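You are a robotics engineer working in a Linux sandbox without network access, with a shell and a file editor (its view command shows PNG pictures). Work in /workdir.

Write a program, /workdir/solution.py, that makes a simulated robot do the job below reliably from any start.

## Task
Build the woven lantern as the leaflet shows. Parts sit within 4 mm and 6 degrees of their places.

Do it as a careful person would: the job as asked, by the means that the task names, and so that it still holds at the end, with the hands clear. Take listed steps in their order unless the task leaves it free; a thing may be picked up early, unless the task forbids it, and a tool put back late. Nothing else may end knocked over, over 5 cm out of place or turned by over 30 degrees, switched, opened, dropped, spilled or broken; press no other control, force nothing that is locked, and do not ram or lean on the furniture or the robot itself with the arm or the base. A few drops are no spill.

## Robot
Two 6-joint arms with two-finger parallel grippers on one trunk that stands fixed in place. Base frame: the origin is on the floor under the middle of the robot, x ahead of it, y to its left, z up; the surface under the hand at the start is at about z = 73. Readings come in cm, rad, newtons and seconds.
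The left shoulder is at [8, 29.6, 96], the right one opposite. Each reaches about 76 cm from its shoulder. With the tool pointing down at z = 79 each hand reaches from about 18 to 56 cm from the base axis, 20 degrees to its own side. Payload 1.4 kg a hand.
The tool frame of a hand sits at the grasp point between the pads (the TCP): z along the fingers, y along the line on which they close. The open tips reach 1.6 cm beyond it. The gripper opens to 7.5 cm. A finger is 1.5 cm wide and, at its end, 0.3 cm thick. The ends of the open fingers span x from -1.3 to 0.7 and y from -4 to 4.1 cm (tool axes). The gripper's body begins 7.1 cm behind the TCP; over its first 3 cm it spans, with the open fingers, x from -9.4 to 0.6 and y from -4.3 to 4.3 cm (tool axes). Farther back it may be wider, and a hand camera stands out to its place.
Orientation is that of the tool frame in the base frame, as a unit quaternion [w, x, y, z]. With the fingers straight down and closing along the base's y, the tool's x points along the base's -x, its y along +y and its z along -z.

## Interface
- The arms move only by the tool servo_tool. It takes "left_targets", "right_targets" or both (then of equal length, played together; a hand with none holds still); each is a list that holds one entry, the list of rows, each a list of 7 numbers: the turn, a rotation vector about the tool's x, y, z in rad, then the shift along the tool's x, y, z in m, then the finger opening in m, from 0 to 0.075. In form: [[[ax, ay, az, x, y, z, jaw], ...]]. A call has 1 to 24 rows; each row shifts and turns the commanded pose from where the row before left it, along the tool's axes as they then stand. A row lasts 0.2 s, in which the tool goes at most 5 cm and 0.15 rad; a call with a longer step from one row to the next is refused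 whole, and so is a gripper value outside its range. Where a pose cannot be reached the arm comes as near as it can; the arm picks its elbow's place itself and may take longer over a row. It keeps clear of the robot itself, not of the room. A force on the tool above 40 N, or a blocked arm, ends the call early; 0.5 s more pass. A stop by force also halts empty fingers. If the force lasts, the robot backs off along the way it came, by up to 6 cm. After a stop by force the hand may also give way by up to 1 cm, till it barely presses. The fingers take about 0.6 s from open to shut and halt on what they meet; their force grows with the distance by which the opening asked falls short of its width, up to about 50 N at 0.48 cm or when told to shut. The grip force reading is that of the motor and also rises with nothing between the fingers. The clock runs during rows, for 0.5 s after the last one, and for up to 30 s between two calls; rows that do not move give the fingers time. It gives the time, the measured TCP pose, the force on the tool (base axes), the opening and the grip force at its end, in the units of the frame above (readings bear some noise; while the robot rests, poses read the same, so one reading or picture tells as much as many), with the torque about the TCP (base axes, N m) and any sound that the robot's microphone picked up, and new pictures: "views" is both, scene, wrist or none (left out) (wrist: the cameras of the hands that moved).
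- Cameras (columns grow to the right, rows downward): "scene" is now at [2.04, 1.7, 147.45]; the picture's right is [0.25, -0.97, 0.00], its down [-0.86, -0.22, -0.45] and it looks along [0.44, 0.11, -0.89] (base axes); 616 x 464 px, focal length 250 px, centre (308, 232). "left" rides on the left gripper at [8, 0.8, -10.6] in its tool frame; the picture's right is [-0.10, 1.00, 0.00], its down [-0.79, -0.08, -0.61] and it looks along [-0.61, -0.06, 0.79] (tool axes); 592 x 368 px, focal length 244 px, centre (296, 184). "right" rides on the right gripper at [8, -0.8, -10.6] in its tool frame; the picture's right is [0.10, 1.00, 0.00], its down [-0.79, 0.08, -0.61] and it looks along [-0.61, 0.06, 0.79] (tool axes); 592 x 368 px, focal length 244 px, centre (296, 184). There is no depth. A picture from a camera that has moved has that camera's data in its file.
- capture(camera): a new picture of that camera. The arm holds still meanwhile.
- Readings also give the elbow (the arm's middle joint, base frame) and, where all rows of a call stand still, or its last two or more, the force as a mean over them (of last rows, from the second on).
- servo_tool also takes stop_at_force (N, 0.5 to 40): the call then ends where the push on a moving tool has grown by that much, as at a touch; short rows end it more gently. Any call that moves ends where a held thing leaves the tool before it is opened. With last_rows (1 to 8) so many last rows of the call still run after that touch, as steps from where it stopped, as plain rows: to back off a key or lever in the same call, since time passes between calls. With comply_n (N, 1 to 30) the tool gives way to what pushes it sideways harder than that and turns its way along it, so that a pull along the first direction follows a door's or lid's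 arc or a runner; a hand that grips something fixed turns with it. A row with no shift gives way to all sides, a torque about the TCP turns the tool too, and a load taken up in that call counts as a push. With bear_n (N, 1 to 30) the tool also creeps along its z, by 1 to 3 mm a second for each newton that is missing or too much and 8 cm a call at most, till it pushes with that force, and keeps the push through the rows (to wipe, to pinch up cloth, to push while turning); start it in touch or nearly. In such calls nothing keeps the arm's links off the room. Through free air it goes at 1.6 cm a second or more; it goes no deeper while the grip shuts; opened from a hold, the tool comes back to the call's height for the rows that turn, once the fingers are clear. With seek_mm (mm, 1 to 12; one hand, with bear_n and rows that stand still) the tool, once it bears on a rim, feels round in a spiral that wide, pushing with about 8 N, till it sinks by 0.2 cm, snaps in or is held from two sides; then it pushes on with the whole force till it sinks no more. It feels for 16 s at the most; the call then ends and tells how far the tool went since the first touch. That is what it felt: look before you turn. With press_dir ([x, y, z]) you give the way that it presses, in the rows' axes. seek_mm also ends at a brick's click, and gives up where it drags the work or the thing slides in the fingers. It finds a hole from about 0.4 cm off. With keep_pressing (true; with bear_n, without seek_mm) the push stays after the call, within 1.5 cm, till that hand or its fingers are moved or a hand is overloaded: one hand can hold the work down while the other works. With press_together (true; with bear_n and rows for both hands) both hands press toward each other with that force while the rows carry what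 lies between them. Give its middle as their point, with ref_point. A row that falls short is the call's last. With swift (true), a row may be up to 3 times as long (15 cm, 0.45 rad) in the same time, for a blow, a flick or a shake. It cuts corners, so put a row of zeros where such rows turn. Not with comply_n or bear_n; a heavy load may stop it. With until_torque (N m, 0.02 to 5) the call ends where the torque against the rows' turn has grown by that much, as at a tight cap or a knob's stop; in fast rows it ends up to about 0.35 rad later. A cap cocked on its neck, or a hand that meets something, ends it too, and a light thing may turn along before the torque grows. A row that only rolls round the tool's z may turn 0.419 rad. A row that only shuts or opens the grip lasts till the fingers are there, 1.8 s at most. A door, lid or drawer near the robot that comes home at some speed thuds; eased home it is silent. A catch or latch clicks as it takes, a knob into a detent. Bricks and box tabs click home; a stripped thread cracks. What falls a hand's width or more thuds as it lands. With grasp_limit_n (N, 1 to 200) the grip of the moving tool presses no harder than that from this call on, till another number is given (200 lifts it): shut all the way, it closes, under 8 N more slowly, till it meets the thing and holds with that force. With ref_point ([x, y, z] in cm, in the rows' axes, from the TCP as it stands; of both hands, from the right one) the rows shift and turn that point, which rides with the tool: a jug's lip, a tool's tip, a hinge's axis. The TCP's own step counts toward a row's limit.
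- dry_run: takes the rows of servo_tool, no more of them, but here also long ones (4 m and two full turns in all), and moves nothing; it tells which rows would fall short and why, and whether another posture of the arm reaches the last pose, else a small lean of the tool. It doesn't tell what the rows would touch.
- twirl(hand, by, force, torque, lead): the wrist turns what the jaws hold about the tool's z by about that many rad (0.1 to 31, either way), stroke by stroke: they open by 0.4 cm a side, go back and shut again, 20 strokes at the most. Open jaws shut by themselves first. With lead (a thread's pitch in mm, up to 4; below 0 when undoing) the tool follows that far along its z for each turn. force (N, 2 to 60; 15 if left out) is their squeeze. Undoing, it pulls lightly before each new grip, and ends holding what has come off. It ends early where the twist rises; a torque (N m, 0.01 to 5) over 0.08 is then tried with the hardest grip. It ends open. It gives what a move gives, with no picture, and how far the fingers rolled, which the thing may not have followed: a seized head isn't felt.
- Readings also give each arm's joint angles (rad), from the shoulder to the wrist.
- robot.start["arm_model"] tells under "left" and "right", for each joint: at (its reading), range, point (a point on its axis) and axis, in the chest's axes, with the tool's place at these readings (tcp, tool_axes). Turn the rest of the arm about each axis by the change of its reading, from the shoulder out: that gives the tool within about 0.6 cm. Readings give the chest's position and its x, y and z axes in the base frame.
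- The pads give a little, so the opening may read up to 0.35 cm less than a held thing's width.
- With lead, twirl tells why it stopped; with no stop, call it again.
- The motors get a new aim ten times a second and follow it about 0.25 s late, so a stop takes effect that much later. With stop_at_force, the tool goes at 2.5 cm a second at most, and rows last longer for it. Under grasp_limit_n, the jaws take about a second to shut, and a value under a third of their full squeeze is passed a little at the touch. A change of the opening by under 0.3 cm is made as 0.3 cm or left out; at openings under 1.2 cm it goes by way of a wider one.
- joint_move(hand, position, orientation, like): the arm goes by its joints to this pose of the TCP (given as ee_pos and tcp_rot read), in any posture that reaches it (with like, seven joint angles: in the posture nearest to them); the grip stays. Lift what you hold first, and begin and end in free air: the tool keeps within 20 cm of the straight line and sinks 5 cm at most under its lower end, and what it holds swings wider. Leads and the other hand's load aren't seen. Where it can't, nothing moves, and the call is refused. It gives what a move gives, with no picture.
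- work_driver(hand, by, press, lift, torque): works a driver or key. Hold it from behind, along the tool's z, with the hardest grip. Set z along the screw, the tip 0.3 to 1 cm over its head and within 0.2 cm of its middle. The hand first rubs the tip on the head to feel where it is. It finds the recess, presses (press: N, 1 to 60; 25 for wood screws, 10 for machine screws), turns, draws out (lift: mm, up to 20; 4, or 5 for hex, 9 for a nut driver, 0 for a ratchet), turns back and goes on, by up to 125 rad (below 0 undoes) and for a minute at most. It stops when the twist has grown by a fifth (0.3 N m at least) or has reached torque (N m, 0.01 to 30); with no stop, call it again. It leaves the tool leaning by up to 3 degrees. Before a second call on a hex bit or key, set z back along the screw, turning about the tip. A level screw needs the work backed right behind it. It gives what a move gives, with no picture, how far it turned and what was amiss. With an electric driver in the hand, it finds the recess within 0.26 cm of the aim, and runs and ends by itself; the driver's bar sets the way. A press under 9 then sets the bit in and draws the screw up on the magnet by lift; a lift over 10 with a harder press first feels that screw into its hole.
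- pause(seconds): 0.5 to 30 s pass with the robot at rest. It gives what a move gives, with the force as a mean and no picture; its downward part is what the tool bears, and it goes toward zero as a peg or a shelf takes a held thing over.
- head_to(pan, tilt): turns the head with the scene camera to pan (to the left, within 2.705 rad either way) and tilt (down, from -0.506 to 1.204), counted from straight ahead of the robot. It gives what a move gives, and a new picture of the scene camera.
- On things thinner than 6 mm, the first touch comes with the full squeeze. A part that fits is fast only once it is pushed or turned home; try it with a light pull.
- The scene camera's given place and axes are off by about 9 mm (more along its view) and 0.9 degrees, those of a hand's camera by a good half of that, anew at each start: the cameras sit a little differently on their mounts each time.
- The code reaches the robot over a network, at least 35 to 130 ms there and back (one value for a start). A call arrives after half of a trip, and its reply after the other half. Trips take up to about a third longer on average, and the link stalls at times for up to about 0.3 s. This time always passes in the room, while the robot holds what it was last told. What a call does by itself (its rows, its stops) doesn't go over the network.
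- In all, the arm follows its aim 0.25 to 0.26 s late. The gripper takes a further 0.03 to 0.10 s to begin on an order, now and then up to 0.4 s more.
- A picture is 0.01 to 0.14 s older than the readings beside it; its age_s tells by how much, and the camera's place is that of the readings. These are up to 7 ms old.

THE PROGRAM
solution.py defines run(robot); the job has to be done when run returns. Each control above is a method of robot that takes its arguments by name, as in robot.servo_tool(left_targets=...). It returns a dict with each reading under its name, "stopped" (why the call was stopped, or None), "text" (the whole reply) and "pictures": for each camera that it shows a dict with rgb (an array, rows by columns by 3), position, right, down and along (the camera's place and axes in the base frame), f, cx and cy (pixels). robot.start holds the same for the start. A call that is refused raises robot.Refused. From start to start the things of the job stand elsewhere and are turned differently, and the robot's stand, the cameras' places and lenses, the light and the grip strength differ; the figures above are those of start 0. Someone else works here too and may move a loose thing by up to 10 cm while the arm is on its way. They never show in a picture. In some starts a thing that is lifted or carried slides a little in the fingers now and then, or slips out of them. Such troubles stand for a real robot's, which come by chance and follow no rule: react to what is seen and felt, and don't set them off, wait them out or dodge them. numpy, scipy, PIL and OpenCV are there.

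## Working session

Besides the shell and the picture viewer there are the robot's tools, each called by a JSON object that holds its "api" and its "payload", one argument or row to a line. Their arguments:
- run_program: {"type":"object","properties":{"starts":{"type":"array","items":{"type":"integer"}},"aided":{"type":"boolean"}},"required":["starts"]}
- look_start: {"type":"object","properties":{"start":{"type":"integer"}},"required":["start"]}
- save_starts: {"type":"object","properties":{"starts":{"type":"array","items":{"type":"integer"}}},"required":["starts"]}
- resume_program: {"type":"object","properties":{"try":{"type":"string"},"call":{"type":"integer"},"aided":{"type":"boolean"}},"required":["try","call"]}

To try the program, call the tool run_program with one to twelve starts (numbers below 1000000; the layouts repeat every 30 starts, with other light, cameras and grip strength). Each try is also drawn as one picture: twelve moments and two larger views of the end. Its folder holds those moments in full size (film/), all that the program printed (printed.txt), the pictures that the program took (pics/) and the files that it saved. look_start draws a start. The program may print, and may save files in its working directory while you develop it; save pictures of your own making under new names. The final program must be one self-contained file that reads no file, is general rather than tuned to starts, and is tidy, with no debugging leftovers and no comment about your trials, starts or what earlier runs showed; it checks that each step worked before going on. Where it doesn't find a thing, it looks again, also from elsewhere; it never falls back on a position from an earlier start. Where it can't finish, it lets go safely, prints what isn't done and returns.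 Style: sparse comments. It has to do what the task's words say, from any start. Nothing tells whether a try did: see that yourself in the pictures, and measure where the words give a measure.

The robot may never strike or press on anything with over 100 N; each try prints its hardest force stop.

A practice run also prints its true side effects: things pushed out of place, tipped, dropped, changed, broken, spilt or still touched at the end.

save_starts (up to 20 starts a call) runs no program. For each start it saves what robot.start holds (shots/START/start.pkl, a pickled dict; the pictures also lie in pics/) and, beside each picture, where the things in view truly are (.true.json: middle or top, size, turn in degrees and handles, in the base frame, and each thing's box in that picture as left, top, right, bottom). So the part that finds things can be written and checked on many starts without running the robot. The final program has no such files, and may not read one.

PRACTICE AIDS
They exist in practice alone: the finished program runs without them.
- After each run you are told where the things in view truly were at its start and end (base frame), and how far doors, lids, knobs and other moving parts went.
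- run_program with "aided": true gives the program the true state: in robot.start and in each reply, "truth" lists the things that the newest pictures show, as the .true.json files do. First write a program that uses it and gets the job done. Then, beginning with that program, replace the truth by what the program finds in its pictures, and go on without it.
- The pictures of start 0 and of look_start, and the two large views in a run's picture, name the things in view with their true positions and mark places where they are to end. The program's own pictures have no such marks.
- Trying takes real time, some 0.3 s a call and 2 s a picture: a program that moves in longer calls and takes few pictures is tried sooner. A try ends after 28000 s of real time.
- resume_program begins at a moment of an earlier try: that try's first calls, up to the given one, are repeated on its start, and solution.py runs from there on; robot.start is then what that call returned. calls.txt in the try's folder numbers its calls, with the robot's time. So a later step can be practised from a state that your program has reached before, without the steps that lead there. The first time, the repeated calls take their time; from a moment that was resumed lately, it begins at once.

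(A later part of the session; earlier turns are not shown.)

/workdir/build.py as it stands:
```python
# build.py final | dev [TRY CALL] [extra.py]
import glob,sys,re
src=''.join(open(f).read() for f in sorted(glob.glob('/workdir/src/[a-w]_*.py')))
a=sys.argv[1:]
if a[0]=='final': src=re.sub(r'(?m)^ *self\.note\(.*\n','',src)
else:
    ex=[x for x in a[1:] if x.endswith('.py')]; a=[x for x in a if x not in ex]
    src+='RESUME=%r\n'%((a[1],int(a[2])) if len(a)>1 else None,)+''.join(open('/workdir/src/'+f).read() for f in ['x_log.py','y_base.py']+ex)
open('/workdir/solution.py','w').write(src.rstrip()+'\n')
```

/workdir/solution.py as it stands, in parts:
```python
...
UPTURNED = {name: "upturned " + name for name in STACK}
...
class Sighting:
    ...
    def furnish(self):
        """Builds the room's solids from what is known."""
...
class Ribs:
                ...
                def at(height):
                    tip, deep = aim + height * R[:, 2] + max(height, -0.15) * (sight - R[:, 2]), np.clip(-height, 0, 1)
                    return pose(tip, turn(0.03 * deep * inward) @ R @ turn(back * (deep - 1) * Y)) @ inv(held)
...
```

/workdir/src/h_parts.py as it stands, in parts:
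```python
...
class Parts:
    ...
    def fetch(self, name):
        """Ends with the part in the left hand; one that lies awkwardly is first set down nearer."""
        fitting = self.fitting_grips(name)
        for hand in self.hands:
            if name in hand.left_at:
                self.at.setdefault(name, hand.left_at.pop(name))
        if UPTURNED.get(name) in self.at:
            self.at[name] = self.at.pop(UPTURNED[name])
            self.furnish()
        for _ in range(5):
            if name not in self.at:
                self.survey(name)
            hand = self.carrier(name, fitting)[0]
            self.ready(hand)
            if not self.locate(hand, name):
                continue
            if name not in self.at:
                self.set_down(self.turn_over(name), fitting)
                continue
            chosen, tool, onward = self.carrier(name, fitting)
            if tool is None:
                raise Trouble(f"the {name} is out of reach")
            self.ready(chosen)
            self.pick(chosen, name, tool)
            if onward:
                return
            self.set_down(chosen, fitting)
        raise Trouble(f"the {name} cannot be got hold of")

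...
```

{"api": "run_program", "payload": {
  "starts": [338,358,360,354],
  "aided": true
}}

```text
start 338: the program ran to its end; ended at 468 s after 98 calls; force stops 0; side effects: none; picture: runs/062_start338/film.png
truly, at the start (base frame, cm): drilled lantern foot middle [35.2, 22.2, 74.5], turned 162.0 degrees; battery candle middle [17.9, 13.0, 76.3], turned 82.0 degrees; cane rib middle [40.5, 3.3, 82.5], turned 90.0 degrees; cane rib middle [40.5, -0.9, 82.5], turned 90.0 degrees; cane rib middle [40.5, -5.1, 82.5], turned 90.0 degrees; cane rib middle [40.5, -9.3, 82.5], turned 90.0 degrees; cane rib middle [45.5, 3.3, 82.5], turned 90.0 degrees; cane rib middle [45.5, -0.9, 82.5], turned 90.0 degrees; cane rib middle [45.5, -5.1, 82.5], turned 90.0 degrees; cane rib middle [45.5, -9.3, 82.5], turned 90.0 degrees; black lantern band middle [33.1, 60.5, 74.5], turned 15.0 degrees; wide openwork band middle [38.7, 41.8, 74.5], turned 101.0 degrees; striped lantern band middle [30.3, -22.2, 74.5], turned 91.0 degrees; narrow openwork band middle [53.0, 61.3, 74.5], turned 154.0 degrees; red lantern band middle [22.3, 39.1, 74.5], turned -178.0 degrees; black lantern crown middle [26.3, -4.2, 74.3], turned -54.0 degrees
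truly, at the end (base frame, cm): drilled lantern foot middle [35.2, 22.2, 74.5], turned 162.0 degrees; battery candle middle [17.9, 13.0, 76.3], turned 82.0 degrees; cane rib middle [40.5, 3.3, 82.5], turned 90.0 degrees; cane rib middle [40.5, -0.9, 82.5], turned 90.0 degrees; cane rib middle [40.5, -5.1, 82.5], turned 90.0 degrees; cane rib middle [40.5, -9.3, 82.5], turned 90.0 degrees; cane rib middle [45.5, 3.3, 82.5], turned 90.0 degrees; cane rib middle [45.5, -0.9, 82.5], turned 90.0 degrees; cane rib middle [45.5, -5.1, 82.5], turned 90.0 degrees; cane rib middle [45.5, -9.3, 82.5], turned 90.0 degrees; black lantern band middle [33.1, 60.5, 74.5], turned 15.0 degrees; wide openwork band middle [38.7, 41.8, 74.5], turned 101.0 degrees; striped lantern band middle [30.3, -22.2, 74.5], turned 91.0 degrees; narrow openwork band middle [53.0, 61.3, 74.5], turned 154.0 degrees; red lantern band middle [27.2, 9.0, 74.5], turned 126.0 degrees; black lantern crown middle [26.3, -4.2, 74.3], turned -54.0 degrees
The lantern is built.

start 358: the program ran to its end; ended at 310 s after 59 calls; force stops 0; side effects: none; picture: runs/062_start358/film.png
truly, at the start (base frame, cm): drilled lantern foot middle [31.8, 21.2, 74.5], turned -6.0 degrees; battery candle middle [55.6, 23.5, 76.3], turned 125.0 degrees; cane rib middle [45.5, 3.3, 82.5], turned 90.0 degrees; cane rib middle [45.5, -0.9, 82.5], turned 90.0 degrees; cane rib middle [45.5, -5.1, 82.5], turned 90.0 degrees; cane rib middle [45.5, -9.3, 82.5], turned 90.0 degrees; cane rib middle [50.5, 3.3, 82.5], turned 90.0 degrees; cane rib middle [50.5, -0.9, 82.5], turned 90.0 degrees; cane rib middle [50.5, -5.1, 82.5], turned 90.0 degrees; cane rib middle [50.5, -9.3, 82.5], turned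 90.0 degrees; black lantern band middle [30.4, 56.8, 74.5], turned -91.0 degrees; wide openwork band middle [46.7, 38.8, 74.5], turned -95.0 degrees; striped lantern band middle [29.2, -13.3, 74.5], turned -69.0 degrees; narrow openwork band middle [60.6, 57.9, 74.5], turned -105.0 degrees; red lantern band middle [31.2, 38.8, 74.5], turned -72.0 degrees; black lantern crown middle [30.3, 3.3, 74.3], turned -27.0 degrees
truly, at the end (base frame, cm): drilled lantern foot middle [31.8, 21.2, 74.5], turned -6.0 degrees; battery candle middle [55.6, 23.5, 76.3], turned 125.0 degrees; cane rib middle [45.5, 3.3, 82.5], turned 90.0 degrees; cane rib middle [45.5, -0.9, 82.5], turned 90.0 degrees; cane rib middle [45.5, -5.1, 82.5], turned 90.0 degrees; cane rib middle [45.5, -9.3, 82.5], turned 90.0 degrees; cane rib middle [50.5, 3.3, 82.5], turned 90.0 degrees; cane rib middle [50.5, -0.9, 82.5], turned 90.0 degrees; cane rib middle [50.5, -5.1, 82.5], turned 90.0 degrees; cane rib middle [50.5, -9.3, 82.5], turned 90.0 degrees; black lantern band middle [30.4, 56.8, 74.5], turned -91.0 degrees; wide openwork band middle [44.3, -31.1, 74.5], turned 101.0 degrees; striped lantern band middle [29.2, -13.3, 74.5], turned -69.0 degrees; narrow openwork band middle [60.6, 57.9, 74.5], turned -105.0 degrees; red lantern band middle [31.2, 38.8, 74.5], turned -72.0 degrees; black lantern crown middle [30.3, 3.3, 74.3], turned -27.0 degrees
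Not finished: the upturned wide openwork band is not under the hand. Ribs missing: 8; parts missing: candle, black band, wide openwork band, striped band, narrow openwork band, red band, crown.

start 360: the program ran to its end; ended at 399 s after 86 calls; force stops 0; side effects: none; picture: runs/062_start360/film.png
truly, at the start (base frame, cm): drilled lantern foot middle [28.8, 28.0, 74.5], turned 21.0 degrees; battery candle middle [59.8, -0.4, 76.3], turned -155.0 degrees; cane rib middle [40.5, 8.3, 82.5], turned 90.0 degrees; cane rib middle [40.5, 4.1, 82.5], turned 90.0 degrees; cane rib middle [40.5, -0.1, 82.5], turned 90.0 degrees; cane rib middle [40.5, -4.3, 82.5], turned 90.0 degrees; cane rib middle [45.5, 8.3, 82.5], turned 90.0 degrees; cane rib middle [45.5, 4.1, 82.5], turned 90.0 degrees; cane rib middle [45.5, -0.1, 82.5], turned 90.0 degrees; cane rib middle [45.5, -4.3, 82.5], turned 90.0 degrees; black lantern band middle [29.3, 68.8, 74.5], turned -123.0 degrees; wide openwork band middle [41.4, 50.1, 74.5], turned -93.0 degrees; striped lantern band middle [29.6, -22.0, 74.5], turned -35.0 degrees; narrow openwork band middle [59.6, 63.4, 74.5], turned 109.0 degrees; red lantern band middle [26.9, 50.8, 74.5], turned 85.0 degrees; black lantern crown middle [30.4, 5.5, 74.3], turned 91.0 degrees
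truly, at the end (base frame, cm): drilled lantern foot middle [28.8, 28.0, 74.5], turned 21.0 degrees; battery candle middle [59.8, -0.4, 76.3], turned -155.0 degrees; cane rib middle [40.5, 8.3, 82.5], turned 90.0 degrees; cane rib middle [40.5, 4.1, 82.5], turned 90.0 degrees; cane rib middle [40.5, -0.1, 82.5], turned 90.0 degrees; cane rib middle [40.5, -4.3, 82.5], turned 90.0 degrees; cane rib middle [45.5, 8.3, 82.5], turned 90.0 degrees; cane rib middle [45.5, 4.1, 82.5], turned 90.0 degrees; cane rib middle [45.5, -0.1, 82.5], turned 90.0 degrees; cane rib middle [45.5, -4.3, 82.5], turned 90.0 degrees; black lantern band middle [45.0, 31.6, 74.5], turned -93.0 degrees; wide openwork band middle [41.4, 50.1, 74.5], turned -93.0 degrees; striped lantern band middle [29.6, -22.0, 74.5], turned -35.0 degrees; narrow openwork band middle [59.6, 63.4, 74.5], turned 109.0 degrees; red lantern band middle [26.9, 50.8, 74.5], turned 85.0 degrees; black lantern crown middle [30.4, 5.5, 74.3], turned 91.0 degrees
Not finished: the black band is not under the hand. Ribs missing: 8; parts missing: candle, black band, wide openwork band, striped band, narrow openwork band, red band, crown.

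start 354: the program ran to its end; ended at 450 s after 95 calls; force stops 0; side effects: none; picture: runs/062_start354/film.png
truly, at the start (base frame, cm): drilled lantern foot middle [49.1, 19.9, 74.5], turned 72.0 degrees; battery candle middle [33.0, 15.2, 76.3], turned 125.0 degrees; cane rib middle [45.5, 3.3, 82.5], turned 90.0 degrees; cane rib middle [45.5, -0.9, 82.5], turned 90.0 degrees; cane rib middle [45.5, -5.1, 82.5], turned 90.0 degrees; cane rib middle [45.5, -9.3, 82.5], turned 90.0 degrees; cane rib middle [50.5, 3.3, 82.5], turned 90.0 degrees; cane rib middle [50.5, -0.9, 82.5], turned 90.0 degrees; cane rib middle [50.5, -5.1, 82.5], turned 90.0 degrees; cane rib middle [50.5, -9.3, 82.5], turned 90.0 degrees; black lantern band middle [31.5, 60.9, 74.5], turned 89.0 degrees; wide openwork band middle [52.6, 43.2, 74.5], turned -109.0 degrees; striped lantern band middle [50.6, -21.9, 74.5], turned 21.0 degrees; narrow openwork band middle [52.3, 62.1, 74.5], turned -49.0 degrees; red lantern band middle [28.0, 34.4, 74.5], turned 17.0 degrees; black lantern crown middle [32.6, -22.0, 74.3], turned -87.0 degrees
truly, at the end (base frame, cm): drilled lantern foot middle [49.1, 19.9, 74.5], turned 72.0 degrees; battery candle middle [33.0, 15.2, 76.3], turned 125.0 degrees; cane rib middle [45.5, 3.3, 82.5], turned 90.0 degrees; cane rib middle [45.5, -0.9, 82.5], turned 90.0 degrees; cane rib middle [45.5, -5.1, 82.5], turned 90.0 degrees; cane rib middle [45.5, -9.3, 82.5], turned 90.0 degrees; cane rib middle [50.5, 3.3, 82.5], turned 90.0 degrees; cane rib middle [50.5, -0.9, 82.5], turned 90.0 degrees; cane rib middle [50.5, -5.1, 82.5], turned 90.0 degrees; cane rib middle [50.5, -9.3, 82.5], turned 90.0 degrees; black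 lantern band middle [31.5, 60.9, 74.5], turned 89.0 degrees; wide openwork band middle [52.6, 43.2, 74.5], turned -109.0 degrees; striped lantern band middle [33.0, -0.4, 74.5], turned -51.0 degrees; narrow openwork band middle [52.3, 62.1, 74.5], turned -49.0 degrees; red lantern band middle [28.0, 34.4, 74.5], turned 17.0 degrees; black lantern crown middle [32.6, -22.0, 74.3], turned -87.0 degrees
The lantern is built.
```

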